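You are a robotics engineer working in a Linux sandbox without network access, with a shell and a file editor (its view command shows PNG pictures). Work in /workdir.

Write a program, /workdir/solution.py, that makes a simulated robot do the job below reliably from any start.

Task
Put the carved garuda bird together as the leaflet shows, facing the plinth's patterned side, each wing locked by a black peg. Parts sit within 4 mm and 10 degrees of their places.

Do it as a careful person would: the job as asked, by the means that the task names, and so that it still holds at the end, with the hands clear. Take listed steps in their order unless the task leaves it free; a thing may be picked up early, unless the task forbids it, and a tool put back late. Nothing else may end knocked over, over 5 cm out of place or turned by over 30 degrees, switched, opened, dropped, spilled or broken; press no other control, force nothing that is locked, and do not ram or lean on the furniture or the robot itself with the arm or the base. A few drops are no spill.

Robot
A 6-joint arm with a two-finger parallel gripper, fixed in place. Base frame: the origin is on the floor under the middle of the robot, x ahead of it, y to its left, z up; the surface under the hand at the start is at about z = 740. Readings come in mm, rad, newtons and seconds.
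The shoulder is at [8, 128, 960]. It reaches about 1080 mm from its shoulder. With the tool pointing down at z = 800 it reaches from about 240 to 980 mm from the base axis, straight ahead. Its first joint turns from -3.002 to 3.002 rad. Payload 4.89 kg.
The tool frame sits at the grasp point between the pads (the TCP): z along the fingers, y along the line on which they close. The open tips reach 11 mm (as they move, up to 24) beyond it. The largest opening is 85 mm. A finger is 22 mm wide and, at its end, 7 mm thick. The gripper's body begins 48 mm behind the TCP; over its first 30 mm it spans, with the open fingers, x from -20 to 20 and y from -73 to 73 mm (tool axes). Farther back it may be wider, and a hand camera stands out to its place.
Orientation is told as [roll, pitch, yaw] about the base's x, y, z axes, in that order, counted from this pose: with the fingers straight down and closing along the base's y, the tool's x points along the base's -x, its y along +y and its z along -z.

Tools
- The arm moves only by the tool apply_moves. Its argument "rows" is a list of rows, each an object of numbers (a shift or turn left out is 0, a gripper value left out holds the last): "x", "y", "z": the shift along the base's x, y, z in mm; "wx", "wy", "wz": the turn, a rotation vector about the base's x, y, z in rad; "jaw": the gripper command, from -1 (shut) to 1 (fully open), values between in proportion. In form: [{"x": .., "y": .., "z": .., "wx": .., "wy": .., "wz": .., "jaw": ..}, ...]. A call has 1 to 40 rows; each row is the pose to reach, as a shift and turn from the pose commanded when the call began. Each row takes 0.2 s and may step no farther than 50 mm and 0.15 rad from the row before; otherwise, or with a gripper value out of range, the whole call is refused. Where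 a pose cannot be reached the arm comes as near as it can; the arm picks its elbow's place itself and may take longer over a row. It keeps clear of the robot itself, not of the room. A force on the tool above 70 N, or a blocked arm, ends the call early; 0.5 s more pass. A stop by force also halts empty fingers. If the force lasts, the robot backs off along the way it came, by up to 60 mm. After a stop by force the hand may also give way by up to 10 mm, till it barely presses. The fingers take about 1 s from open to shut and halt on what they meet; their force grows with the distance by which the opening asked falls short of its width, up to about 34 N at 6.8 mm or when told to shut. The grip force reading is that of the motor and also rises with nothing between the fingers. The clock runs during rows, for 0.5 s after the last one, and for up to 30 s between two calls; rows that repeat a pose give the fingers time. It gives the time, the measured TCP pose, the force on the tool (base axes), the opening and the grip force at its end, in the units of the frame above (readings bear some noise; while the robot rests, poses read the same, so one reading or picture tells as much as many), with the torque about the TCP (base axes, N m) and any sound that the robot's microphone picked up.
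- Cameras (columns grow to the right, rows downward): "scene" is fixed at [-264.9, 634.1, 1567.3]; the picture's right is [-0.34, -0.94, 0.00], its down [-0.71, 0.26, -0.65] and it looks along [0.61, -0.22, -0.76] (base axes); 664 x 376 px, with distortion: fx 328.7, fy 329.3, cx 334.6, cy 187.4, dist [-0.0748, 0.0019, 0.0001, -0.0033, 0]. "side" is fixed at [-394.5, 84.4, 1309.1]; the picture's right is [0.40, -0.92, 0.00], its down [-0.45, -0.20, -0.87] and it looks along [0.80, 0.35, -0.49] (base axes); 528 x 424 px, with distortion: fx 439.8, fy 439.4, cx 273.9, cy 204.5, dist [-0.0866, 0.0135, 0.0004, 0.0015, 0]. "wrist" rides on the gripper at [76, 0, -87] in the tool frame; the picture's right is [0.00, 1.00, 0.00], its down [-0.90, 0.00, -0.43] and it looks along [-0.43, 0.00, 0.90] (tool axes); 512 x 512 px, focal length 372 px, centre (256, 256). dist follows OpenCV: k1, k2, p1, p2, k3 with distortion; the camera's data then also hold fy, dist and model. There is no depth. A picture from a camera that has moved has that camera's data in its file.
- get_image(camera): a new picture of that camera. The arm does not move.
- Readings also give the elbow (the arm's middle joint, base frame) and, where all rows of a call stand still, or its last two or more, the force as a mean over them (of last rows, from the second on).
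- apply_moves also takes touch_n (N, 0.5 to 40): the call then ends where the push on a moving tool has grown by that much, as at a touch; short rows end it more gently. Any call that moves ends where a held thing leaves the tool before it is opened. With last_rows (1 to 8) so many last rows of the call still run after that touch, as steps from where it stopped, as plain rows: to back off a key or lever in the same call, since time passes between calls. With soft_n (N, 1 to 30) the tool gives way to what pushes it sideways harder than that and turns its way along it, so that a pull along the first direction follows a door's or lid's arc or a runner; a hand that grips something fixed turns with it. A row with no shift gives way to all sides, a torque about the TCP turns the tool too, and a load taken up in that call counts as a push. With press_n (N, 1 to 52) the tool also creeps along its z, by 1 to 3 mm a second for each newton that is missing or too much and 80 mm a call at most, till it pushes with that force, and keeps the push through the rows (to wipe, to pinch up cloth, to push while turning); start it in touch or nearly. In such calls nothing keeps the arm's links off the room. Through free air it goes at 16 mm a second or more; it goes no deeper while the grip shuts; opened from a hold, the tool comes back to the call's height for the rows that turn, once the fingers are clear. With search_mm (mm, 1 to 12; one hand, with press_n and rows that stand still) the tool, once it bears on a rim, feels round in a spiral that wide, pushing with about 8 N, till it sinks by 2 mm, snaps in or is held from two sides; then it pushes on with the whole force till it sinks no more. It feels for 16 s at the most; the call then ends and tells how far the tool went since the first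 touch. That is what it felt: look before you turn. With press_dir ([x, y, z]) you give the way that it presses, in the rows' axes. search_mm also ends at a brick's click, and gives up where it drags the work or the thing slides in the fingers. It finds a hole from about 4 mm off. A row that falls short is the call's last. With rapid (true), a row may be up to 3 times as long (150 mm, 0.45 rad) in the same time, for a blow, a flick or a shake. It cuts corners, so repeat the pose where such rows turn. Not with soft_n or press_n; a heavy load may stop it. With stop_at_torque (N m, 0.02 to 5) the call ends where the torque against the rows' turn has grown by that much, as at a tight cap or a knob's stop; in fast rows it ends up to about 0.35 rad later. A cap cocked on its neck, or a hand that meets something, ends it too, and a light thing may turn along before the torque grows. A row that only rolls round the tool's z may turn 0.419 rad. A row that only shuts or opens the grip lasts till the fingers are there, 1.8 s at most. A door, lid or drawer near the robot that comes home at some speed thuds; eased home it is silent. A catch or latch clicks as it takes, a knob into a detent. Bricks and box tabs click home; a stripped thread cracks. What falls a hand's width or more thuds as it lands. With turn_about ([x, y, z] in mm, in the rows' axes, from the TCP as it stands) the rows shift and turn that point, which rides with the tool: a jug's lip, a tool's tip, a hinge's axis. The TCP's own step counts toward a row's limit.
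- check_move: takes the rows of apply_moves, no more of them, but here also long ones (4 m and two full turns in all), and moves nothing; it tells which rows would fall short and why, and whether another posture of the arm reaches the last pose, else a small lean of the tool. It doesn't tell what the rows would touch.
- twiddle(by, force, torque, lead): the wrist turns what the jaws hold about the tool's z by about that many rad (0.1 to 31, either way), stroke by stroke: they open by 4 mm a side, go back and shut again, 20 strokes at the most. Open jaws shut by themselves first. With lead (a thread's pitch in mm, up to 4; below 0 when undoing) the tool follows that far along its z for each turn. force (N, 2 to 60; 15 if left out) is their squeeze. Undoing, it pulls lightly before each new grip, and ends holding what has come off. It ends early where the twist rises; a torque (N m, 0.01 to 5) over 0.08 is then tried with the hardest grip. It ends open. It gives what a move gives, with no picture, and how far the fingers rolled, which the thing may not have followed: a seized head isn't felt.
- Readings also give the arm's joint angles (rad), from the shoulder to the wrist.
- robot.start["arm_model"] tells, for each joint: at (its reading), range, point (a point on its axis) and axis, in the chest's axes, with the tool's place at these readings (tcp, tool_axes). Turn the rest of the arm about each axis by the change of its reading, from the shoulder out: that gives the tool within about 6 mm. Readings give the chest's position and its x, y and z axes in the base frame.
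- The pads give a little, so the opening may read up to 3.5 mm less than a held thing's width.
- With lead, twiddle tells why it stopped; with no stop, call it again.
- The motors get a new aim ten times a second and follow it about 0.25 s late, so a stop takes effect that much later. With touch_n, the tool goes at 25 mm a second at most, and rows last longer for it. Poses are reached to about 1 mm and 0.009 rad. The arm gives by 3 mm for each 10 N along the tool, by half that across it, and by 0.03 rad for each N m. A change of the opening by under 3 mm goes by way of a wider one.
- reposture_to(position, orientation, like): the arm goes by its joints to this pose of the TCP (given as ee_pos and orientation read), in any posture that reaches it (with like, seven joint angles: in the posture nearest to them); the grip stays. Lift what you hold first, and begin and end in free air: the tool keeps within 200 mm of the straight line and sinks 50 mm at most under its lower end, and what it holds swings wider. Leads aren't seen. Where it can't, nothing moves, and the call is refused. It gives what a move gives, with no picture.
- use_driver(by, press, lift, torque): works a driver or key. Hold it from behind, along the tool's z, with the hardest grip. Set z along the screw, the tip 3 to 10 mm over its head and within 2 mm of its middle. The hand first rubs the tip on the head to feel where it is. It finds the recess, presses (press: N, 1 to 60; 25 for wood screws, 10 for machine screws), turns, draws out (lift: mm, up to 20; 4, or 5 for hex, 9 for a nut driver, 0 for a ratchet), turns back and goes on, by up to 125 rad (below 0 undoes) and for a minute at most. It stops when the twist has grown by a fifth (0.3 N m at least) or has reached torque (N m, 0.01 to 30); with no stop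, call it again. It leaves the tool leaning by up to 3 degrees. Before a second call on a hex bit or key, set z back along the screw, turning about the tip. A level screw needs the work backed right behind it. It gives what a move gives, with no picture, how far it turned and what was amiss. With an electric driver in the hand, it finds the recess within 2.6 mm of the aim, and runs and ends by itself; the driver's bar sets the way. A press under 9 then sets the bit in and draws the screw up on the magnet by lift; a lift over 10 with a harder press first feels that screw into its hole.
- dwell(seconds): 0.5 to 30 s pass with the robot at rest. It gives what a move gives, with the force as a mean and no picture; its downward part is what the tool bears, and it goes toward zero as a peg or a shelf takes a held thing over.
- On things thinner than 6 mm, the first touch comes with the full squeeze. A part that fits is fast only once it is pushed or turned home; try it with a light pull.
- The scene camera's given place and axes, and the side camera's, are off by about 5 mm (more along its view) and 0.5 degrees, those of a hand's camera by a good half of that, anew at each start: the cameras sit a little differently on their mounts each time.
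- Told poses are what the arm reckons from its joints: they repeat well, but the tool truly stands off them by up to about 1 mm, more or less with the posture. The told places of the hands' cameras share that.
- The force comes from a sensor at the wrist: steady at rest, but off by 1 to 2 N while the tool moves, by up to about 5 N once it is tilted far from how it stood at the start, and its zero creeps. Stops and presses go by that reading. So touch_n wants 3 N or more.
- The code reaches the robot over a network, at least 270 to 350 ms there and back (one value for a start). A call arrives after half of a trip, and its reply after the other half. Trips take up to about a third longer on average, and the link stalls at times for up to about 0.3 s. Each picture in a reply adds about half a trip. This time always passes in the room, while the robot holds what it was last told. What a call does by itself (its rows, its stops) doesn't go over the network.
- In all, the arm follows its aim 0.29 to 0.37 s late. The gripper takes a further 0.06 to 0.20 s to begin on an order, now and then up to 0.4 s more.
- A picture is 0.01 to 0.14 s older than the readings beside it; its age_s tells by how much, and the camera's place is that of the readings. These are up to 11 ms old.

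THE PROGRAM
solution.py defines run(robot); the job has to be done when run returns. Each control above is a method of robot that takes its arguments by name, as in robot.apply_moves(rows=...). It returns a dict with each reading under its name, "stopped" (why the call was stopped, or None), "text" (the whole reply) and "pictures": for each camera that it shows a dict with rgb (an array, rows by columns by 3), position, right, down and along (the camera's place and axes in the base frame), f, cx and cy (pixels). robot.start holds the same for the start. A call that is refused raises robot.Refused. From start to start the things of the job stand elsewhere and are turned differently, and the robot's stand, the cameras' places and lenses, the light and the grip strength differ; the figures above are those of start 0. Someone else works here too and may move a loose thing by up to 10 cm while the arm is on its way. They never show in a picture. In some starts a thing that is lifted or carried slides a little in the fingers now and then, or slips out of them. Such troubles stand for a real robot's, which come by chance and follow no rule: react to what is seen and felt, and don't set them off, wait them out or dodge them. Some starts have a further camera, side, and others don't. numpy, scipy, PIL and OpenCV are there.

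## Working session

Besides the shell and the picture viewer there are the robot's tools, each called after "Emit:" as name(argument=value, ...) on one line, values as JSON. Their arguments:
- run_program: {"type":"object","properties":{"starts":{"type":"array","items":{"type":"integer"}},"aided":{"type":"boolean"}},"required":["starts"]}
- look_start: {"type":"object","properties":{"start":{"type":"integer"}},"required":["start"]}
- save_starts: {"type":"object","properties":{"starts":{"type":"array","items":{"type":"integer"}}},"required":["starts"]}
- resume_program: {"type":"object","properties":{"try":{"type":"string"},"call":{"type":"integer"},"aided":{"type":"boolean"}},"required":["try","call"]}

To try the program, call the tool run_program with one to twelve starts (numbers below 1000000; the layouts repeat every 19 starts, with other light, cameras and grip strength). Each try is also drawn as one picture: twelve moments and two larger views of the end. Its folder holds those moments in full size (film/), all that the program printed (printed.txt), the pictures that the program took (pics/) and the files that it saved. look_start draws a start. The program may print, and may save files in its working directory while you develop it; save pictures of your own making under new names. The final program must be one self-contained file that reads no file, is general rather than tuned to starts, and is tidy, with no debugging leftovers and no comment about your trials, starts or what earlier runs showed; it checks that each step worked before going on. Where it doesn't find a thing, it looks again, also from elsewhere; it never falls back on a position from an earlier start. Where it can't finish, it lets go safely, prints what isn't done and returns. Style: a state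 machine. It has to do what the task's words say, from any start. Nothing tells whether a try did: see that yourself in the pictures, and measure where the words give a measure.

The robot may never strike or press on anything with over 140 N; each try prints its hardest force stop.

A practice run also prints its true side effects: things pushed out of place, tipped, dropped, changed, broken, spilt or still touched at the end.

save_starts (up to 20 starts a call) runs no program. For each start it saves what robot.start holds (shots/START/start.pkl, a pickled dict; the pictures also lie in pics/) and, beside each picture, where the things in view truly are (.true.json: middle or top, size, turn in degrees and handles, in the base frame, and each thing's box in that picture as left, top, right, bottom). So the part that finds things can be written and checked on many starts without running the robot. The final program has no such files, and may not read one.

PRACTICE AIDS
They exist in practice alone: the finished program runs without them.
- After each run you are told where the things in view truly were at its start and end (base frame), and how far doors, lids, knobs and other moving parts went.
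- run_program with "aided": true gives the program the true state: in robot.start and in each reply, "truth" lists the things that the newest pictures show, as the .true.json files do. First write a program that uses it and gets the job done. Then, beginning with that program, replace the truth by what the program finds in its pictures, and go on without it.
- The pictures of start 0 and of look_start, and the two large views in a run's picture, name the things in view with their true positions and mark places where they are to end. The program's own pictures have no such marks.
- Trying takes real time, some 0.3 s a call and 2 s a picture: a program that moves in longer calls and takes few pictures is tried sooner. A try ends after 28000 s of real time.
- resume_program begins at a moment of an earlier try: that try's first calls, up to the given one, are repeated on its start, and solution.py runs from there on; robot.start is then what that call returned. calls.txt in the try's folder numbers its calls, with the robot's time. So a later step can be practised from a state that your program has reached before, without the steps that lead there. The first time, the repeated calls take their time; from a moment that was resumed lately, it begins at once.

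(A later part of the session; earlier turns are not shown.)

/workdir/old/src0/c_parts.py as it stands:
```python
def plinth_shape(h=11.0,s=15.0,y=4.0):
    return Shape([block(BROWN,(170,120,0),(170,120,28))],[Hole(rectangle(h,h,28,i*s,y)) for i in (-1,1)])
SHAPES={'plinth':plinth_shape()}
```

```bash
cd /workdir && cat src/c_parts.py src/h_grasps.py
```

```text
# ----------------------------------------------------------------------------
# The kit. Each part has z up and its front toward -y, as it sits in the bird.
# ----------------------------------------------------------------------------

TABLE_Z = 740.0
SIDES = (-1, 1)


def tenon(width, depth, height):
    return block(WOOD, (width - 2, depth - 2, 0), (width, depth, 1.2), (width, depth, height))


def plinth_shape():
    holes = [Mark(rectangle(10.6, 10.6, 28, 15 * side, 5)) for side in SIDES]
    pattern = Mark(rectangle(150, 14, -60, 0, 14)[:, [0, 2, 1]], -EY, PATTERN)
    return Shape([block(BROWN, (170, 120, 0), (170, 120, 28))], [*holes, pattern])


def leg_shape():
    toes = [rod(GOLD, (0, 0, 20.6), 3.7, (x, y, 18.7), 1.9)
            for x, y in ((0, -23), (8, -18), (-8, -18), (0, 13))]
    return Shape([tenon(10, 10, 17.4), *toes,
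                  turned(GOLD, (7.9, 17.4), (7.9, 17.8), (4.9, 23.4)),
                  turned(GOLD, (4.9, 23.4), (4.9, 37.6)),
                  turned(RUSSET, (6, 37.6), (9, 45), (11.2, 57), (10, 66.5)),
                  turned(WOOD, (4, 66.5), (4, 78.9), (2.6, 81))])


def body_shape():
    trunk = oval(WOOD, (23.3, 35.7, 0), (27.3, 40.5, 7), (30.2, 44.4, 16), (31.3, 46.7, 30),
                 (29.3, 43.2, 44), (24.1, 36, 56), half_width=28)
    flower = np.vstack([ring(radius, z, y=32.2) for radius, z in ((11, -38), (10.6, -44.8), (4, -47.3))])
    holes = [Mark(rectangle(10.6, 10.6, 56, 0, -20)), Mark(rectangle(16.6, 7.6, 56, 0, 26))]
    for side in SIDES:
        holes += [Mark(ring(2.85, 56, 18 * side, 4, count=16)),
                  Mark(rectangle(12.7, 12.7, 28 * side, 4, 36.4)[:, [2, 0, 1]], side * EX),
                  Mark(ring(4.2, 0, 15 * side, -2, count=16), -EZ)]
    return Shape([trunk, Solid(flower[:, [0, 2, 1]], GOLD)], holes)


def wing_shape():
    """The origin is in the middle of the peg's hole, and the wing's tip toward +x."""
    stub = np.vstack([rectangle(5, 5, -11.8), rectangle(12.1, 12.1, -7), rectangle(12.1, 12.1, 10.4)])
    root = [(27.4, -15.5), (28.6, 0), (24.7, 12), (16.8, 20.3)]
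    blade = [(83.2, -14.5), (97.4, 2), (106.7, 16), (115, 44), (108.6, 82.6), (72.3, 61.8), (36.3, 37.8)]
    return Shape([Solid(stub[:, [2, 0, 1]], WOOD),
                  plate(GOLD, 6.6, [(10.4, -15.7), (10.4, 13.7), *root]),
                  plate(RUSSET, 6.2, root + blade)],
                 [Mark(ring(2.7, 6.05 * side, count=16), side * EZ) for side in SIDES])


def peg_shape():
    return Shape([turned(WOOD, (1.25, 0), (2.55, 2.2), (2.55, 32)),
                  turned(BLACK, (5.85, 32), (5.85, 43), (2.7, 47))])


def tail_shape():
    root = [(11.2, 14), (19.8, 29), (10, 33.5)]
    blade = [(19.8, 29), (34, 54), (37.5, 80), (28.3, 92), (19, 102.6), (0, 109.2)]
    return Shape([tenon(16, 7, 14), plate(GOLD, 6, root + mirrored(root)),
                  plate(RUSSET, 5.4, blade + mirrored(blade))])


def neck_shape():
    return Shape([tenon(10, 10, 13.7), turned(GOLD, (12.4, 13.7), (12.4, 20.1)),
                  turned(WOOD, (12.3, 20.1), (12.3, 22), (8.9, 30)),
                  turned(WOOD, (8.9, 30), (9.3, 44.4)),
                  block(WOOD, (8, 8, 44.4), (8, 8, 54.3), (6.2, 6.2, 56))])


def head_shape():
    solids = [oval(WOOD, (11.1, 14.9, 0), (14.7, 19, 7), (15.85, 20.25, 16), (14.3, 18.3, 25),
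                   (10.1, 13.3, 32)),
              rod(GOLD, (0, -17, 18.2), 7.4, (0, -29.2, 18.3), 5.9),
              rod(GOLD, (0, -29.2, 18.3), 5.7, (0, -36.1, 13.3), 3.9),
              rod(GOLD, (0, -36.1, 13.3), 3.7, (0, -36.7, 6.6), 1.1),
              rod(GOLD, (0, -15, 7), 4.9, (0, -28, 6.2), 2)]
    for side in SIDES:
        solids += [rod(RUSSET, (13.3 * side, 1.9, 14), 4, (12.6 * side, 19.1, 26.1), 1.4),
                   rod(WHITE, (10.1 * side, -8.6, 21.3), 4.7, (11.1 * side, -9.1, 21.3), 4.7)]
    return Shape(solids, [Mark(rectangle(6.6, 14.6, 32)), Mark(rectangle(8.6, 8.6, 0), -EZ)])


def crest_shape():
    root = [(11.2, 11), (8, 16.6), (0, 19.4)]
    outer = [(0, 11), (11.2, 11), (20.7, 27.9), (15.8, 30.7)]
    inner = [(0, 11), (15.8, 30.7), (12.5, 40), (6.7, 39.8)]
    middle = [(0, 11), (6.7, 39.8), (0, 45.5), (-6.7, 39.8)]
    feathers = [outer, inner, middle, mirrored(inner), mirrored(outer)]
    return Shape([tenon(14, 6, 11), plate(GOLD, 6.5, root + mirrored(root)),
                  *[plate(RED, 6.2, feather) for feather in feathers]])


def leg_holder_shape():
    holes = [Mark(rectangle(11.2, 11.2, 22, x, 42.5)) for x in (-75, 0, 75)]
    holes += [Mark(ring(3, 22, x, -42.5, count=12)) for x in (-80, -25)]
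    return Shape([block(WOOD, (220, 145, 0), (220, 145, 22))],
                 [*holes, Mark(rectangle(15, 7, 22, 75, -42.5))])


def wing_holder_shape():
    slots = [Mark(rectangle(105, 8.4, 12, 57, -45)), Mark(rectangle(105, 8.4, 12, -42, 50)),
             Mark(rectangle(17, 8, 26, -90, -50))]
    return Shape([block(WOOD, (250, 150, 0), (250, 150, 12)),
                  block(WOOD, (44, 36, 12), (44, 36, 26), x=-90, y=-50)], slots)


def leaflet_shape():
    return Shape([prism(PRINT, 420, [(-96, 0), (-93, 0), (52, 265), (55, 263)]),
                  prism(PRINT, 340, [(-90, 0), (96, 0), (-90, 2), (96, 2)])])


SHAPES = {'plinth': plinth_shape(), 'leg': leg_shape(), 'body': body_shape(),
          'wing': wing_shape(), 'peg': peg_shape(), 'tail': tail_shape(), 'neck': neck_shape(),
          'head': head_shape(), 'crest': crest_shape(), 'leg holder': leg_holder_shape(),
          'wing holder': wing_holder_shape(), 'leaflet': leaflet_shape()}
FURNITURE = ('plinth', 'wing holder', 'leg holder', 'leaflet')
PARTS = ('wing', 'wing', 'tail', 'body', 'head', 'leg', 'leg', 'neck', 'crest', 'peg', 'peg')
SYMMETRY = {'peg': 36, 'tail': 2, 'neck': 4, 'crest': 2}
HEIGHT_IN_HOLDER = {'wing': 20.0, 'tail': 12.0, 'crest': 11.0}

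# The holders' slots: for which part, where, and how it is turned there.
SLOTS = {'wing holder': (('wing', 12, 50, np.pi), ('wing', 8, -45, 0), ('tail', -90, -49, 0)),
         'leg holder': (('crest', 75, -43, 0),)}


def same_poses(kind, frame):
    """All the poses in which a part is just the same as in this one."""
    count = SYMMETRY.get(kind, 1)
    return [frame @ turn(2 * np.pi * k / count * EZ) for k in range(count)]


def nearest_same(kind, frame, other):
    return max(same_poses(kind, frame), key=lambda same: (same * other)[:3, :3].sum())


class Place:
    """Where a part sits in its parent, which way it goes in, and how deep."""

    def __init__(self, name, parent, seat, depth, way=-EZ, tip=(0, 0, 0)):
        self.name, self.kind, self.parent = name, name.split()[-1], parent
        self.seat, self.depth, self.way, self.tip = seat, depth, way, np.array(tip, float)

    def drawn_out(self, frame, distance):
        return frame @ shift(*-self.way * distance)

    def misfit(self, frame, goal):
        """How far a part is short of its goal, how far beside its way there, and how skew."""
        goal = nearest_same(self.kind, goal, frame)
        offset = self.tip - apply(inverse(goal) @ frame, self.tip)
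        gap = offset @ self.way
        skew = inverse(goal) @ frame
        angle = tilt_of(skew) if self.kind == 'peg' else length(turn_between(goal, frame))
        return gap, length(offset - gap * self.way), angle


# The leaflet's steps, in their order.
PLACES = {place.name: place for place in (
    Place('left leg', 'plinth', shift(15, 5, 11), 17),
    Place('right leg', 'plinth', shift(-15, 5, 11), 17),
    Place('body', 'plinth', shift(0, 7, 77.7), 14.3),
    Place('left wing', 'body', upright((18, 4, 36.4), 0), 22, -EX, (-12, 0, 0)),
    Place('right wing', 'body', upright((-18, 4, 36.4), np.pi), 22, -EX, (-12, 0, 0)),
    Place('left peg', 'body', shift(18, 4, 24), 32),
    Place('right peg', 'body', shift(-18, 4, 24), 32),
    Place('tail', 'body', shift(0, 26, 42), 14),
    Place('neck', 'body', shift(0, -20, 43.2), 12.8),
    Place('head', 'neck', shift(0, 0, 44.4), 11.6),
    Place('crest', 'head', upright((0, 0, 21), np.pi / 2), 11))}


# ----------------------------------------------------------------------------
# Grasps that suit both where a part lies and where it is to go.
# ----------------------------------------------------------------------------

# Where a part can be pinched: the middle, the line of closing (None for any line across
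# a round part), the width, and how much worse than the best pinch that is.
PINCHES = {
    'leg': [((0, 0, 57), None, 22, 0), ((0, 0, 73), None, 8, 4)],
    'body': [((0, 0, 32), EX, 56, 0), ((0, 0, 20), EX, 56, 2),
             *[((x, y, 28), EZ, 56, 2) for x, y in ((0, -25), (0, 25), (-14, 0), (14, 0),
                                                    (-10, -23), (10, -23), (-10, 23), (10, 23))]],
    'wing': [((48, 0, 14), EY, 7, 0), ((65, 0, 30), EY, 7, 1), ((85, 0, 35), EY, 7, 2),
             ((100, 0, 62), EY, 7, 4), ((33, 0, 7), (-0.34, 0, 0.94), 48, 4),
             ((82, 0, 32), (-0.67, 0, 0.74), 68, 5), ((20, 0, 2), EZ, 36, 6)],
    'peg': [((0, 0, 37.5), None, 12, 0), ((0, 0, 16), None, 5, 5), ((0, 0, 23.5), EZ, 47, 7)],
    'tail': [((0, 0, 62), EY, 7, 0), ((0, 0, 80), EY, 7, 1), ((0, 0, 97), EY, 7, 3),
             ((0, 0, 74), EX, 75, 4), ((0, 0, 7), EX, 16, 7)],
    'neck': [((0, 0, 37), None, 20, 0), ((0, 0, 18), None, 25, 3), ((0, 0, 28), EZ, 56, 7)],
    'head': [((0, 0, 16), EX, 34, 0), ((0, -10, 14), EY, 60, 3), ((0, 0, 16), EZ, 32, 3)],
    'crest': [((0, 0, 28), EY, 7, 0), ((0, 0, 28), EX, 42, 4), ((0, 0, 5), EX, 14, 6),
              ((0, 0, 22.5), EZ, 45, 7)]}

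# Where on the pad the pinch lies: across it, back from its tip, and how much worse that is.
PAD_SPOTS = [(0, 14, 0), (0, 9, 0.2), (0, 6, 0.5), (0, 4, 1), (0, 2.2, 3),
             *[(side * x, back, cost) for side in SIDES
               for x, back, cost in ((5, 4, 1.2), (7.7, 3.3, 1.5), (9.5, 1.5, 5))]]
APPROACH = 45.0
STAND_OFF = 25.0
LOOSE_DEPTH = {'peg': 12.0}


class Grasp:
    """The tool's pose in a part's frame, with what it takes to come and go."""

    def __init__(self, frame, point, width, cost):
        self.frame, self.point, self.width, self.cost = frame, point, width, cost
        self.opening, self.lift, self.likeness = WIDE_OPEN, 0.0, 0.0


class Plan:
    """A grasp, and where and how far to open it again: at a place, or on the table."""

    def __init__(self, grasp, goal, opening, place=None, short=0.0):
        self.grasp, self.goal, self.opening = copy.copy(grasp), goal, opening
        self.place, self.short = place, short

    def halt(self):
        """The part's pose at the end of the carry, a little before its goal."""
        if self.place:
            return self.place.drawn_out(self.goal, self.place.depth + STAND_OFF)
        return shift(z=STAND_OFF) @ self.goal


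def lean_cost(tool):
    return (np.arccos(np.clip(-tool[2, 2], -1, 1)) / (45 * DEG)) ** 2


def blindness(grasp, point):
    """How much worse a grasp is because the camera has a point behind the fingers."""
    point, pinch = apply(inverse(grasp.frame @ CAMERA_MOUNT), [point, grasp.point])
    return 5 * ramp(point[1] / point[2] - pinch[1] / pinch[2], -0.08, 0.05)


def above_table(tool, opening):
    return (hand_shape(opening).vertices @ tool[2, :3]).min() + tool[2, 3] - TABLE_Z


def closing_lines(part, axis):
    if axis is not None:
        return [side * unit(axis) for side in SIDES]
    if abs(part.pose[2, 2]) > 0.94:
        return [heading(angle * DEG) for angle in range(0, 360, 30)]
    level = unit(np.cross(part.pose[2, :3], EZ))
    return [side * apply(turn(angle * DEG * EZ), level) for side in SIDES for angle in (0, -20, 20)]


def grasps_of(part):
    """The grasps that keep the hand above the table, the best first."""
    grasps, sunk = [], max(0.0, TABLE_Z - part.vertices[:, 2].min())
    for point, axis, width, cost in PINCHES[part.kind]:
        for closing in closing_lines(part, axis):
            across = unit(np.cross(closing, -EZ if abs(closing[2]) < 0.6 else EY))
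            pinch = pose(np.c_[across, closing, np.cross(across, closing)], point)
            for angle, (x, back, extra) in itertools.product(range(0, 360, 15), PAD_SPOTS):
                frame = pinch @ turn(angle * DEG * EY) @ shift(-x, 0, back - finger_tip(width))
                tool = part.pose @ frame
                if tool[2, 2] < 0 and above_table(tool, width) + sunk > 0.7:
                    price = cost + extra + lean_cost(tool) + 3 * abs(tool[2, 1])
                    grasps.append(Grasp(frame, np.array(point, float), width, price))
    return sorted(grasps, key=lambda grasp: grasp.cost)


def room_to_open(part, grasp, space, extras):
    """The first opening with which the hand can come and go, and its clearance; or None."""
    tool = part.pose @ grasp.frame
    backed = [tool @ shift(z=-distance) for distance in (0, 12, 27, APPROACH)]
    if not (space.reaches(tool) and space.reaches(backed[-1])):
        return None
    clearance = space.clearance(hand_at(tool, grasp.width), 6.0)
    for extra in extras if clearance > 0.6 else ():
        opening = min(WIDE_OPEN, grasp.width + extra)
        hands = [hand_at(frame, opening) for frame in backed]
        least = min(space.clearance(hand, clearance) for hand in hands)
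        if (least > min(clearance - 0.1, extra / 5)
                and all(hand.distance(part.cloud, 2) > 1 for hand in hands)):
            return opening, least
    return None


def takes(part, grasp, space):
    """The clearance with which a grasp can take a part where it lies, or None."""
    tool, shut = part.pose @ grasp.frame, [hand_at(np.eye(4), grasp.width)]
    room = (hand_at(tool, grasp.width + 2).distance(part.cloud, 1) > 0
            and room_to_open(part, grasp, space, (24, 14, 8)))
    lifts = room and list(itertools.takewhile(
        lambda lift: space.passes([shift(z=lift) @ tool], shut, 0.6), (5, 12, 25)))
    if not lifts:
        return None
    grasp.opening, grasp.lift = room[0], lifts[-1]
    return room[1]


def leaves(part, grasp, place, goal, space):
    """A plan to fit a part at a place with a grasp, and its clearance; or None."""
    for short in np.arange(0, LOOSE_DEPTH.get(part.kind, 0) + 1, 3):
        frame = place.drawn_out(goal, short)
        room = (above_table(frame @ grasp.frame, grasp.width) > 5
                and room_to_open(part.at(frame), grasp, space, (16, 10, 6)))
        way_in = [place.drawn_out(goal, out) @ grasp.frame
                  for out in np.linspace(short, place.depth + STAND_OFF, 5)]
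        if room and space.passes(way_in, [hand_at(np.eye(4), grasp.width)], 1.0):
            return Plan(grasp, goal, room[0], place, short), room[1]
    return None


def fitting_plans(part, goals, space, lean, most=60):
    """Plans that fit a part at one of some places with at most this lean, the best first."""
    options = []
    for grasp, (place, poses) in itertools.product(grasps_of(part), goals.items()):
        if ((place.tip - grasp.point) @ place.way > place.depth
                and -(poses[0] @ grasp.frame)[2, 2] > np.cos(lean)):
            cost = grasp.cost + blindness(grasp, place.tip) + lean_cost(poses[0] @ grasp.frame)
            options += [(cost, grasp, place, goal) for goal in poses]
    plans, taken = [], functools.cache(lambda grasp: takes(part, grasp, space))
    for cost, grasp, place, goal in sorted(options, key=lambda option: option[0]):
        if len(plans) >= most or (len(plans) >= 6 and cost > min(price for price, _ in plans)):
            break
        found = taken(grasp) and leaves(part, grasp, place, goal, space)
        if found:
            plan, clearance = found
            roll = max(abs(joints_for(frame @ grasp.frame)[5])
                       for frame in (part.pose, place.drawn_out(goal, plan.short)))
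            plans.append((cost + 2 / taken(grasp) + 3 / clearance + plan.short / 10
                          + 6 / plan.opening + (roll / 2.7) ** 8, plan))
    return [plan for _, plan in sorted(plans, key=lambda entry: entry[0])]


@functools.cache
def rests(kind):
    """The poses in which a part stays put on a table at the origin, the most upright first."""
    shape, found = SHAPES[kind], []
    corners = shape.vertices - shape.skin(1500)[0].mean(0)
    planes = ConvexHull(corners).equations
    for plane in planes[np.argsort(-planes[:, 3])]:
        frame = turn(turn_onto(plane[:3], -EZ))
        rocked = (apply(frame, corners) @ unit(ring(0.12, -1, count=8)).T).max(0)
        if rocked.min() > -plane[3] and all(other[2, :3] @ frame[2, :3] < 0.8 for other in found):
            frame = frame @ shift(*-shape.centre)
            found.append(shift(z=-apply(frame, shape.vertices)[:, 2].min()) @ frame)
    return sorted(found, key=tilt_of)


def resting_plans(part, space, spots):
    """A few plans for each way to set a part down for a new grasp."""
    grasps = [grasp for grasp in grasps_of(part) if takes(part, grasp, space)]
    chosen = []
    for rest in rests(part.kind):
        level = [grasp for grasp in grasps
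                 if above_table(shift(z=TABLE_Z) @ rest @ grasp.frame, grasp.width) > 0.5]
        level.sort(key=lambda grasp: grasp.cost + lean_cost(rest @ grasp.frame))
        plans = []
        for grasp, spot, yaw in itertools.product(level[:12], spots, range(0, 360, 45)):
            goal = upright(spot, yaw * DEG) @ rest
            room = len(plans) < 8 and room_to_open(part.at(goal), grasp, space, (16, 10, 6))
            plans += [Plan(grasp, goal, room[0])] if room else []
        plans.sort(key=lambda plan: effort(part.pose @ plan.grasp.frame, plan.goal @ plan.grasp.frame))
        chosen += plans[::2]
    return chosen
```

```bash
cd /workdir && cat src/i_arm.py src/j_scene.py src/k_lookout.py
```

```text
# ----------------------------------------------------------------------------
# Driving the arm.
# ----------------------------------------------------------------------------

class Mishap(Exception):
    """A step went otherwise than planned."""


class Dropped(Mishap):
    """The held part has left the fingers."""


class Arm:
    """Moves the tool through poses in the base frame, and takes pictures."""

    def __init__(self, robot):
        self.robot, self.reading = robot, robot.start
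        self.mount, self.bias = CAMERA_MOUNT, np.zeros(6)
        self.held, self.casts = None, []
        self.aim = self.tool

    @property
    def tool(self):
        """The measured pose, made to agree with the camera's."""
        axes = pose(Rotation.from_euler('xyz', self.reading['orientation']).as_matrix())
        return shift(*self.reading['ee_pos'] + self.bias[:3]) @ turn(self.bias[3:]) @ axes @ DOWN

    @property
    def opening(self):
        return float(np.clip(self.reading['width'], 0, WIDE_OPEN))

    @property
    def load(self):
        """The hand and what it holds, in the tool's frame."""
        return [hand_at(np.eye(4), self.opening)] + ([self.held] if self.held else [])

    def look(self, touching=False):
        picture = self.robot.get_image(camera='wrist')['pictures']['wrist']
        self.casts.append(colour_cast(picture['rgb']))
        view = View(picture, self.opening, self.mount, np.median(self.casts, axis=0))
        self.bias += 0.2 * np.r_[(view.tool - self.tool)[:3, 3], turn_between(self.tool, view.tool)]
        if not touching:
            self.aim = blend(self.aim, view.tool, 0.6)
        return view

    def rows(self, poses, opening=None):
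        """The rows for some poses; a turn goes on past half a circle rather than jump back."""
        jaw = {} if opening is None else {'jaw': float(2 * opening / WIDE_OPEN - 1)}
        rows, turned = [], np.zeros(3)
        for frame in poses:
            short = turn_between(self.aim, frame)
            turned = short if length(short - turned) < np.pi else short - 2 * np.pi * unit(short)
            numbers = np.r_[(frame - self.aim)[:3, 3], turned].tolist()
            rows.append(dict(zip(('x', 'y', 'z', 'wx', 'wy', 'wz'), numbers), **jaw))
        return rows

    def can_follow(self, poses):
        picks = np.unique(np.linspace(0, len(poses) - 1, 40).round().astype(int))
        try:
            reply = self.robot.check_move(rows=self.rows([poses[k] for k in picks]))
        except self.robot.Refused:
            return False
        return 'would fall short' not in reply

    def follow(self, poses, opening=None, touch=None):
        """Go through the poses; False if a touch of so many newtons ended that early."""
        limits = {} if touch is None else {'touch_n': touch}
        for first in range(0, len(poses), 40):
            batch = poses[first:first + 40]
            try:
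                self.reading = self.robot.apply_moves(rows=self.rows(batch, opening), **limits)
            except self.robot.Refused as refusal:
                raise Mishap(f'a move was refused: {refusal}') from refusal
            stopped = self.reading['stopped']
            astray = (length((self.tool - batch[-1])[:3, 3]) > 3
                      or length(turn_between(self.tool, batch[-1])) > 0.03)
            self.aim = self.tool if stopped or 'out of reach' in self.reading['text'] else batch[-1]
            if self.held and ('left the tool' in (stopped or '') or self.opening < 2):
                raise Dropped(f'the {self.held.kind} slipped out of the fingers')
            if touch and (stopped or astray):
                return False
            if stopped or astray:
                raise Mishap(stopped or 'the arm fell short of its aim')
        return True

    def eased(self, poses):
        """The poses with a short last step, which lets the arm end just on its aim."""
        before = ([self.aim] + poses)[-2]
        distance = length((poses[-1] - before)[:3, 3])
        share = 1 - 3 / distance if distance > 6 else 0.5
        return poses[:-1] + [blend(before, poses[-1], share), poses[-1]]

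    def go(self, end, step=12.0):
        self.follow(self.eased(line(self.aim, end, step) or [end]))

    def feel(self, end, step, force):
        """Go straight toward a pose; False if something was in the way."""
        return self.follow(line(self.aim, end, step), touch=force)

    def travel(self, end, space, opening=None):
        """Go to a pose by a clear way; False if there is none."""
        load = self.load + ([] if opening is None else [hand_at(np.eye(4), opening)])
        for way in space.ways(self.aim, end, load, 30 if self.held else 45):
            if self.can_follow(way):
                return self.follow(self.eased(way), opening)
        return False

    def grip(self, opening):
        """Move the fingers, after easing off any push by the arm."""
        if length((self.tool - self.aim)[:3, 3]) > 1.5:
            self.follow([self.tool], touch=20)
        self.follow([self.aim], opening)


# ----------------------------------------------------------------------------
# What is known of the table and the things on it.
# ----------------------------------------------------------------------------

class TableMap:
    """Which cells of the table's plane have been seen, and which of them are table."""

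    CELL = 10.0

    def __init__(self):
        steps = np.arange(-1200, 1201, self.CELL)
        self.cells = np.stack(np.meshgrid(BASE[0] + steps, BASE[1] + steps, [TABLE_Z]), -1)[:, :, 0]
        self.radius = np.linalg.norm((self.cells - BASE)[..., :2], axis=-1)
        self.seen, self.blue = np.zeros((2, *self.radius.shape))

    def add(self, view):
        """Enter a view; gives the mask of the cells that it shows."""
        index, seen = Canvas(view, []).shows(view.local(self.cells))
        seen &= np.linalg.norm(self.cells - view.eye, axis=-1) < 700
        self.seen += seen
        self.blue += seen * (view.suits(index, BLUE) > 0.7)
        return seen

    def top(self):
        """The mask of the table's top, as far as it is known."""
        blue = ndimage.binary_opening((self.blue > 0.3 * self.seen) & (self.radius > 170), iterations=2)
        labels, count = ndimage.label(ndimage.binary_dilation(blue, iterations=3))
        if not count:
            raise Mishap('the table is not in view')
        blue &= labels == np.bincount(labels[blue]).argmax()
        corners = cv2.convexHull(cv2.findNonZero(blue.astype(np.uint8)))
        return cv2.fillConvexPoly(np.zeros(blue.shape, np.uint8), corners, 1) > 0

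    def table(self):
        cells = self.cells[self.top()]
        return Thing('table', np.eye(4), Shape([Solid(np.vstack([cells, cells - 20 * EZ]), BLUE)]))

    def wanted_spots(self, seen_lately, here):
        """Spots from above which much more of the table would be seen, the best first."""
        top = self.top()
        beyond = ndimage.binary_dilation(top, iterations=15) & (self.seen == 0)
        wanted = (top * ramp(seen_lately, 2.4, 0) + beyond) * (self.radius < 1050)
        merit = ndimage.uniform_filter(wanted, 48)[::6, ::6].ravel()
        spots = self.cells[::6, ::6].reshape(-1, 3)
        order = np.argsort(-merit / (1500 + np.linalg.norm(spots - here, axis=1)))
        return spots[order[(merit[order] > 0.08) & (self.radius[::6, ::6].ravel()[order] > 420)]]


class Scene:
    """The table, the loose things on it, and the bird as far as it is built."""

    def __init__(self):
        self.table = None
        self.loose, self.lost = [], []
        self.bird = {}

    def things(self, *but):
        return [thing for thing in (*self.bird.values(), *self.loose) if thing not in but]

    def space(self, *but):
        return Space(self.table, self.things(*but))

    def backdrops(self, views, *but, also=()):
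        return [Canvas(view, [self.table, *self.things(*but), *also]) for view in views]

    def places(self, around=None, reach=150.0, spacing=6.0):
        """A grid of points on the table, all of it or around a point."""
        top = self.table.shape.solids[0]
        axes = [np.arange(top.low[k], top.high[k], spacing) for k in (0, 1)]
        points = np.stack(np.meshgrid(*axes, [TABLE_Z - 10]), -1).reshape(-1, 3)
        if around is not None:
            points = points[np.linalg.norm((points - around)[:, :2], axis=1) < reach]
        return points[top.distance(points) < 0] + 10 * EZ

    def free_spots(self, part, count=3):
        """Spots in easy reach, with room all round, at which to set a part down."""
        spots = self.places(spacing=20.0)[:, :2]
        edges = ConvexHull(self.table.vertices[:, :2]).equations
        others = np.vstack([thing.cloud for thing in self.things(part)])[:, :2]
        room = np.minimum(KDTree(others).query(spots)[0], -(spots @ edges[:, :2].T + edges[:, 2]).max(1))
        merit = (np.minimum(room, part.shape.radius + 70)
                 - np.abs(np.linalg.norm(spots - BASE[:2], axis=1) - 560) / 8
                 - np.linalg.norm(spots - part.centre[:2], axis=1) / 40)
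        chosen = []
        for _ in range(count):
            chosen.append(np.r_[spots[merit.argmax()], TABLE_Z])
            merit[np.linalg.norm(spots - chosen[-1][:2], axis=1) < 120] = -np.inf
        return chosen

    def missing(self, kinds):
        known = collections.Counter(thing.kind for thing in self.things())
        return list((collections.Counter(kinds) - known).elements())

    def in_slots(self, kind):
        """Parts of a kind as they would stand in those slots of the holders that seem empty."""
        parts = [Thing(kind, holder.pose @ upright((x, y, HEIGHT_IN_HOLDER[kind]), yaw))
                 for holder in self.loose for name, x, y, yaw in SLOTS.get(holder.kind, ()) if name == kind]
        return [part for part in parts
                if all(length(part.centre - other.centre) > 20 for other in self.loose)]

    def discover(self, kinds, views, around=None, reach=150.0):
        """Search the views for those of some things that are not yet known."""
        backdrops, places = self.backdrops(views), self.places(around, reach)
        perches = [thing.cloud[thing.cloud[:, 2] > thing.cloud[:, 2].max() - 3][::8]
                   for name, thing in self.bird.items() if name in ('plinth', 'body')]
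        for kind in self.missing(kinds):
            thing = search(kind, backdrops, places if kind in FURNITURE else np.vstack([places, *perches]),
                           self.in_slots(kind))
            if thing:
                backdrops = [backdrop.plus(thing) for backdrop in backdrops]
                if kind == 'plinth':
                    self.bird[kind] = thing
                else:
                    self.loose.append(thing)

    def add(self, place, thing):
        self.bird[place.name] = thing
        self.bird = {name: self.bird[name] for name in ('plinth', *PLACES) if name in self.bird}

    def remove(self, thing):
        self.loose = [other for other in self.loose if other is not thing]
        self.bird = {name: other for name, other in self.bird.items() if other is not thing}

    def lose(self, thing):
        self.remove(thing)
        self.lost.append(thing)

    def take_off(self, name):
        """Note that a part has come off the bird, with what sat on it."""
        self.lost.append(self.bird.pop(name))
        for place in PLACES.values():
            if place.parent == name and place.name in self.bird:
                self.take_off(place.name)

    def move(self, name, thing):
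        """Note a new pose of a part of the bird; what sits on that part goes along."""
        motion = thing.pose @ inverse(self.bird[name].pose)
        self.bird[name] = thing
        for child, part in self.bird.items():
            if child in PLACES and PLACES[child].parent == name:
                self.move(child, part.at(motion @ part.pose))

    def ideal(self, name):
        """Where a part sits if every joint is true."""
        if name == 'plinth':
            return self.bird[name].pose
        return self.ideal(PLACES[name].parent) @ PLACES[name].seat

    def seat(self, place, gap=0.0):
        return place.drawn_out(self.bird[place.parent].pose @ place.seat, gap)

    def goal(self, place):
        """Where a part is to go: into its parent as that stands, as true as the play allows."""
        seat = self.seat(place)
        error = turn_between(seat, self.ideal(place.name))
        error *= min(0.7, 1.5 * DEG / (length(error) + 1e-9))
        return turn(error, apply(place.drawn_out(seat, place.depth), place.tip)) @ seat

    def misfit(self, place, thing):
        return place.misfit(thing.pose, self.seat(place))

    def gap(self, place):
        return self.misfit(place, self.bird[place.name])[0]

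    def is_home(self, place):
        if place.name not in self.bird:
            return False
        gap, beside, angle = self.misfit(place, self.bird[place.name])
        return gap < 1.5 and beside < 3 and angle < 8 * DEG


# ----------------------------------------------------------------------------
# Looking: the pictures that keep the scene true.
# ----------------------------------------------------------------------------

SURVEY_HEIGHT = TABLE_Z + 350
GOOD_LIKENESS = 0.65
SEATED_LIKENESS = 0.45
GONE_LIKENESS = 0.3

# How far each part may sit off its seat through the play in its joint, in mm and degrees.
PLAY = collections.defaultdict(lambda: ((0.25, 0.25, 0.2), (1.5, 1.5, 3)),
                               leg=((0.25, 0.25, 0.2), (0.5, 0.5, 3)),
                               body=((1.5, 1.5, 0.2), (0.5, 0.5, 2)),
                               wing=((0.7, 0.3, 0.3), (2, 2, 2)),
                               peg=((0.2, 0.2, 0.3), (0.7, 0.7, 0.1)))


def true_mount(plinth, backdrops):
    """Where the camera sits on the hand, judged by views of the plinth from all sides."""
    guess = Guess(plinth, (10, 10, 0.3), (0.1, 0.1, 5))
    spread = np.r_[guess.spread, 4, 4, 4, 0.01, 0.01, 0.01]
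    change = np.zeros(12)
    for reach in (16, 10, 6, 4, 3, 2):
        thing, rates, measures = guess.moved(change[:6]), [], []
        for backdrop in backdrops(CAMERA_MOUNT @ shift(*change[6:9]) @ turn(change[9:])):
            view, outline = backdrop.view, Outline(thing, backdrop, 5.0)
            rates.append(np.c_[outline.rates(thing.centre),
                               -outline.rates(view.eye) @ np.kron(np.eye(2), view.pose[:3, :3])])
            measures.append(evidence(outline, reach))
        change += robust_step(np.vstack(rates), *np.hstack(measures), reach / 3, change, spread)
    return CAMERA_MOUNT @ shift(*change[6:9]) @ turn(change[9:]), guess.moved(change[:6])


def hidden(point, eye, things):
    ray = point + unit(eye - point) * np.arange(9, length(eye - point), 2.0)[:, None]
    return any(thing.distance(ray, 1) < 0 for thing in things)


def in_sight(thing, backdrop, share=0.6):
    return backdrop.shows(backdrop.view.local(thing.cloud))[1].mean() > share


def nudged(thing, mm, degrees):
    """The guess that a thing rests as it did, but shifted and turned a little."""
    if thing.kind in FURNITURE:
        return standing(thing, mm, degrees)
    return Guess(thing, (mm, mm, mm / 8), (degrees / 8, degrees / 8, degrees))


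def swayed(guess, shifts):
    """A guess, and the same shifted by each of some vectors."""
    mm, degrees = guess.spread[:3], guess.spread[3:] / DEG
    return [guess] + [Guess(guess.thing.at(shift(*vector) @ guess.thing.pose), mm, degrees,
                            shift(*vector) @ guess.frame) for vector in shifts]


class Lookout:
    """Takes pictures with the hand's camera, and keeps the scene true to them."""

    def __init__(self, arm, scene):
        self.arm, self.scene = arm, scene
        self.chart = TableMap()

    def view_of(self, target, distance, elevation, space, screens=(), sides=(), apart=55):
        """A view of a point, from the nearest side that is well apart from some other sides."""
        options = []
        for azimuth, steeper, farther in itertools.product(np.arange(0, 360, 15) * DEG,
                                                           (0, 12, 25), (1, 1.3, 1.8)):
            tool = vantage(target, distance * farther, azimuth, (elevation + steeper) * DEG)
            if joints_for(tool) is not None:
                crowding = sum(max(0, apart - abs(wrap(azimuth - side)) / DEG) for side in sides)
                options.append((effort(self.arm.aim, tool) + steeper / 8 + 6 * farther + crowding / 6,
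                                tool))
        clear = (tool for _, tool in sorted(options, key=lambda option: option[0])
                 if space.reaches(tool)
                 and space.passes([tool], [hand_at(np.eye(4), WIDE_OPEN)], 20, space.floor)
                 and not hidden(target, apply(tool, CAMERA_MOUNT[:3, 3]), screens))
        for tool in itertools.islice(clear, 0, 16, 2):
            if self.arm.travel(tool, space, WIDE_OPEN):
                return self.arm.look()
        return None

    def views_of(self, target, distance, elevations, screens=(), shunned=(), apart=55):
        space, views = self.scene.space(), []
        for elevation in elevations:
            sides = [*shunned, *[np.arctan2(*view.pose[1::-1, 0]) - np.pi / 2 for view in views]]
            view = self.view_of(target, distance, elevation, space, screens, sides, apart)
            views += [view] if view else []
        if not views and not screens:
            raise Mishap('there is no room to look from')
        return views or self.views_of(target, distance, elevations, (), shunned, apart)

    def survey(self):
        """Views of the whole table from above everything that stands on it."""
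        self.arm.follow(self.arm.eased(ascent(self.arm.aim, SURVEY_HEIGHT, 40)))
        views, view, seen = [], self.arm.look(), 0
        while view and len(views) < 20:
            views.append(view)
            seen = seen + self.chart.add(view)
            self.scene.table = self.chart.table()
            space = Space(self.scene.table, [], SURVEY_HEIGHT - 65)
            spots = [spot for spot in self.chart.wanted_spots(seen, view.eye)
                     if all(unit(other.local(spot))[2] < 0.95 for other in views)]
            fresh = (self.view_of(spot, 450, 80, space) for spot in spots[:40:2])
            view = next(filter(None, fresh), None)
        return views

    def calibrate(self, views, others=()):
        """Measure the camera's place on the hand, and put the views right; gives the likeness."""
        def backdrops(mount):
            for view in (*views, *others):
                view.pose = view.tool @ mount
            return self.scene.backdrops(showing_plinth, plinth)

        plinth = self.scene.bird['plinth']
        showing_plinth = [view for view in views if view.index(view.project(plinth.centre))]
        self.arm.mount, fitted = true_mount(plinth, backdrops)
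        corrected = backdrops(self.arm.mount)
        self.scene.bird['plinth'] = best_look_alike(fitted, corrected)
        return likeness(self.scene.bird['plinth'], corrected)

    def review(self, views, *but):
        """Fit the loose things that are in sight anew, and note those that have gone."""
        scene = self.scene
        for thing in [thing for thing in scene.loose if thing not in but]:
            near = [view for view in views if view.index(view.project(thing.centre))
                    and length(view.eye - thing.centre) < 520]
            backdrops = [backdrop for backdrop in scene.backdrops(near[-4:], thing)
                         if in_sight(thing, backdrop)]
            if backdrops:
                fitted, merit = best_fit([nudged(thing, 4, 6)], backdrops)
                if merit > LEAST_LIKENESS:
                    thing.pose = fitted.pose
                elif merit < GONE_LIKENESS:
                    scene.lose(thing)

    def locate(self, part):
        """Measure a loose part from close by."""
        scene = self.scene
        views = self.views_of(part.centre, 140 + part.shape.radius, (38, 60, 38), scene.things(part))
        self.review(views, part)
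        backdrops = scene.backdrops(views, part)
        fits = [best_look_alike(thing, backdrops)
                for thing in (part, rough_poses(part.kind, backdrops, part.centre)[0])]
        merits = [likeness(thing, backdrops) for thing in fits]
        if max(merits) < LEAST_LIKENESS:
            scene.lose(part)
            raise Mishap(f'the {part.kind} is not where it was')
        part.pose = fits[np.argmax(merits)].pose

    def search_near(self, point, elevations):
        """Look round a point of the table for whatever is missing."""
        views = self.views_of(np.r_[point[:2], TABLE_Z + 10], 330, elevations, apart=80)
        self.review(views)
        self.find_fitted(views)
        self.scene.discover(FURNITURE + PARTS, views, point, 260)

    def find_fitted(self, views):
        """See whether parts that are missing sit in their places after all."""
        scene = self.scene
        for name, place in PLACES.items():
            if name not in scene.bird and place.parent in scene.bird and place.kind in scene.missing(PARTS):
                seated, merit = self.find_seated(place, views)
                if merit > LEAST_LIKENESS:
                    scene.add(place, seated)

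    def find_bird(self):
        """Find the plinth anew, with all that stands on it."""
        scene, centre = self.scene, self.scene.bird['plinth'].centre
        views = self.views_of(centre, 400, (75, 55, 55))
        plinth = search('plinth', scene.backdrops(views, *scene.bird.values()), scene.places(centre))
        if not plinth:
            raise Mishap('the plinth is not to be seen')
        scene.move('plinth', plinth)

    def check_bird(self, target, fresh=None):
        """Measure how a freshly fitted part sits, and note which of the others have gone."""
        scene = self.scene
        for _ in range(2):
            frame = scene.bird['plinth'].pose
            screens = [thing for name, thing in scene.bird.items()
                       if thing.kind in ('wing', 'tail') and name != fresh]
            views = self.views_of(apply(frame, target), 200, (33, 42), screens,
                                  yaw_of(frame) + np.array([0, np.pi]))
            merits = self.track_bird(views)
            if merits['plinth'] > LEAST_LIKENESS:
                break
            self.find_bird()
        else:
            raise Mishap('the plinth is not where it was')
        for name, place in PLACES.items():
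            thing = scene.bird.get(name)
            if not thing or (name != fresh and merits[name] > GONE_LIKENESS):
                continue
            if any(in_sight(thing, backdrop, 0.2) for backdrop in scene.backdrops(views, thing)):
                scene.bird[name], merit = self.find_seated(place, views)
                if merit < SEATED_LIKENESS:
                    scene.take_off(name)
        self.review(views)

    def track_bird(self, views, also=(), sways=()):
        """Fit the plinth, then each part within the play of its joint; gives their likenesses."""
        scene, merits = self.scene, {}
        for name in scene.bird:
            thing = scene.bird[name]
            if name == 'plinth':
                guess = standing(thing, 3, 2)
            else:
                place = PLACES[name]
                seat = scene.seat(place, 0 if scene.is_home(place) else scene.gap(place))
                guess = Guess(thing.at(seat), *PLAY[thing.kind], seat)
            fitted, merits[name] = best_fit(swayed(guess, sways if name in ('plinth', 'body') else ()),
                                            scene.backdrops(views, thing, also=also))
            scene.move(name, fitted if merits[name] > GONE_LIKENESS else guess.thing)
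        return merits

    def find_seated(self, place, views):
        """The part in a place, however far in it is, and its likeness."""
        mm, degrees = PLAY[place.kind]
        seats = [self.scene.seat(place, gap) for gap in np.arange(0, place.depth, 4)]
        return best_fit([Guess(Thing(place.kind, seat), mm + 3 * np.abs(place.way),
                               np.multiply(degrees, 2), seat) for seat in seats],
                        self.scene.backdrops(views, self.scene.bird.get(place.name)))

    def fit_held(self, view, grasp, mm, degrees, motion=np.eye(4)):
        """The held part as a view shows it, in the tool's frame, and its likeness."""
        noted = inverse(grasp.frame)
        pinch = view.tool @ shift(*apply(noted, grasp.point))
        held = self.arm.held.at(pinch @ motion @ inverse(pinch) @ view.tool @ noted)
        held, merit = best_fit([Guess(held, mm, degrees, pinch)], self.scene.backdrops([view]))
        return held.at(inverse(view.tool) @ held.pose), merit

    def note_held(self, part, grasp):
        """See how a part sits in the fingers that have just shut on it."""
        view = self.arm.look(touching=True)
        self.arm.held, grasp.frame = part, inverse(part.pose) @ view.tool
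        self.arm.held, grasp.likeness = self.fit_held(view, grasp, (0.5, 0.7, 0.1), (0.3, 0.1, 2))
        grasp.frame = inverse(self.arm.held.pose)

    def track_held(self, view, grasp):
        """Fit the held part. If it has slid in the fingers, the grasp is noted anew;
        the more it would have turned, the more clearly the picture has to show that."""
        def drift(thing):
            return np.median(np.linalg.norm(apply(grasp.frame, thing.vertices) - thing.shape.vertices, axis=1))

        def doubt(thing):
            return 0.1 * np.sqrt(length(turn_between(inverse(grasp.frame), thing.pose)) / (15 * DEG))

        held, merit = self.fit_held(view, grasp, (0.5, 0.3, 0.1), 0.3)
        if drift(held) > 0.8 or merit < grasp.likeness - 0.06:
            down = -view.tool[2, :3] * (1, 0, 1)
            mm, slides = (0.5, 0.3, 0.5) + 4 * np.abs(down), [shift(*down * far) for far in (0, 4, 8)]
            twists = [turn(angle * DEG * axis) for axis in (EY, held.pose[:3, 2] * 1.5)
                      for angle in (-16, -8, 8, 16)]
            fits = [(held, merit + 0.02)]
            fits += [self.fit_held(view, grasp, mm, 0.3, motion) for motion in slides]
            fits += [self.fit_held(view, grasp, mm, (1, 2, 8), motion) for motion in slides + twists]
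            held, merit = max(fits, key=lambda found: found[1] - doubt(found[0]))
            if held is not fits[0][0]:
                grasp.frame, grasp.likeness = inverse(held.pose), merit
        self.arm.held = held
```

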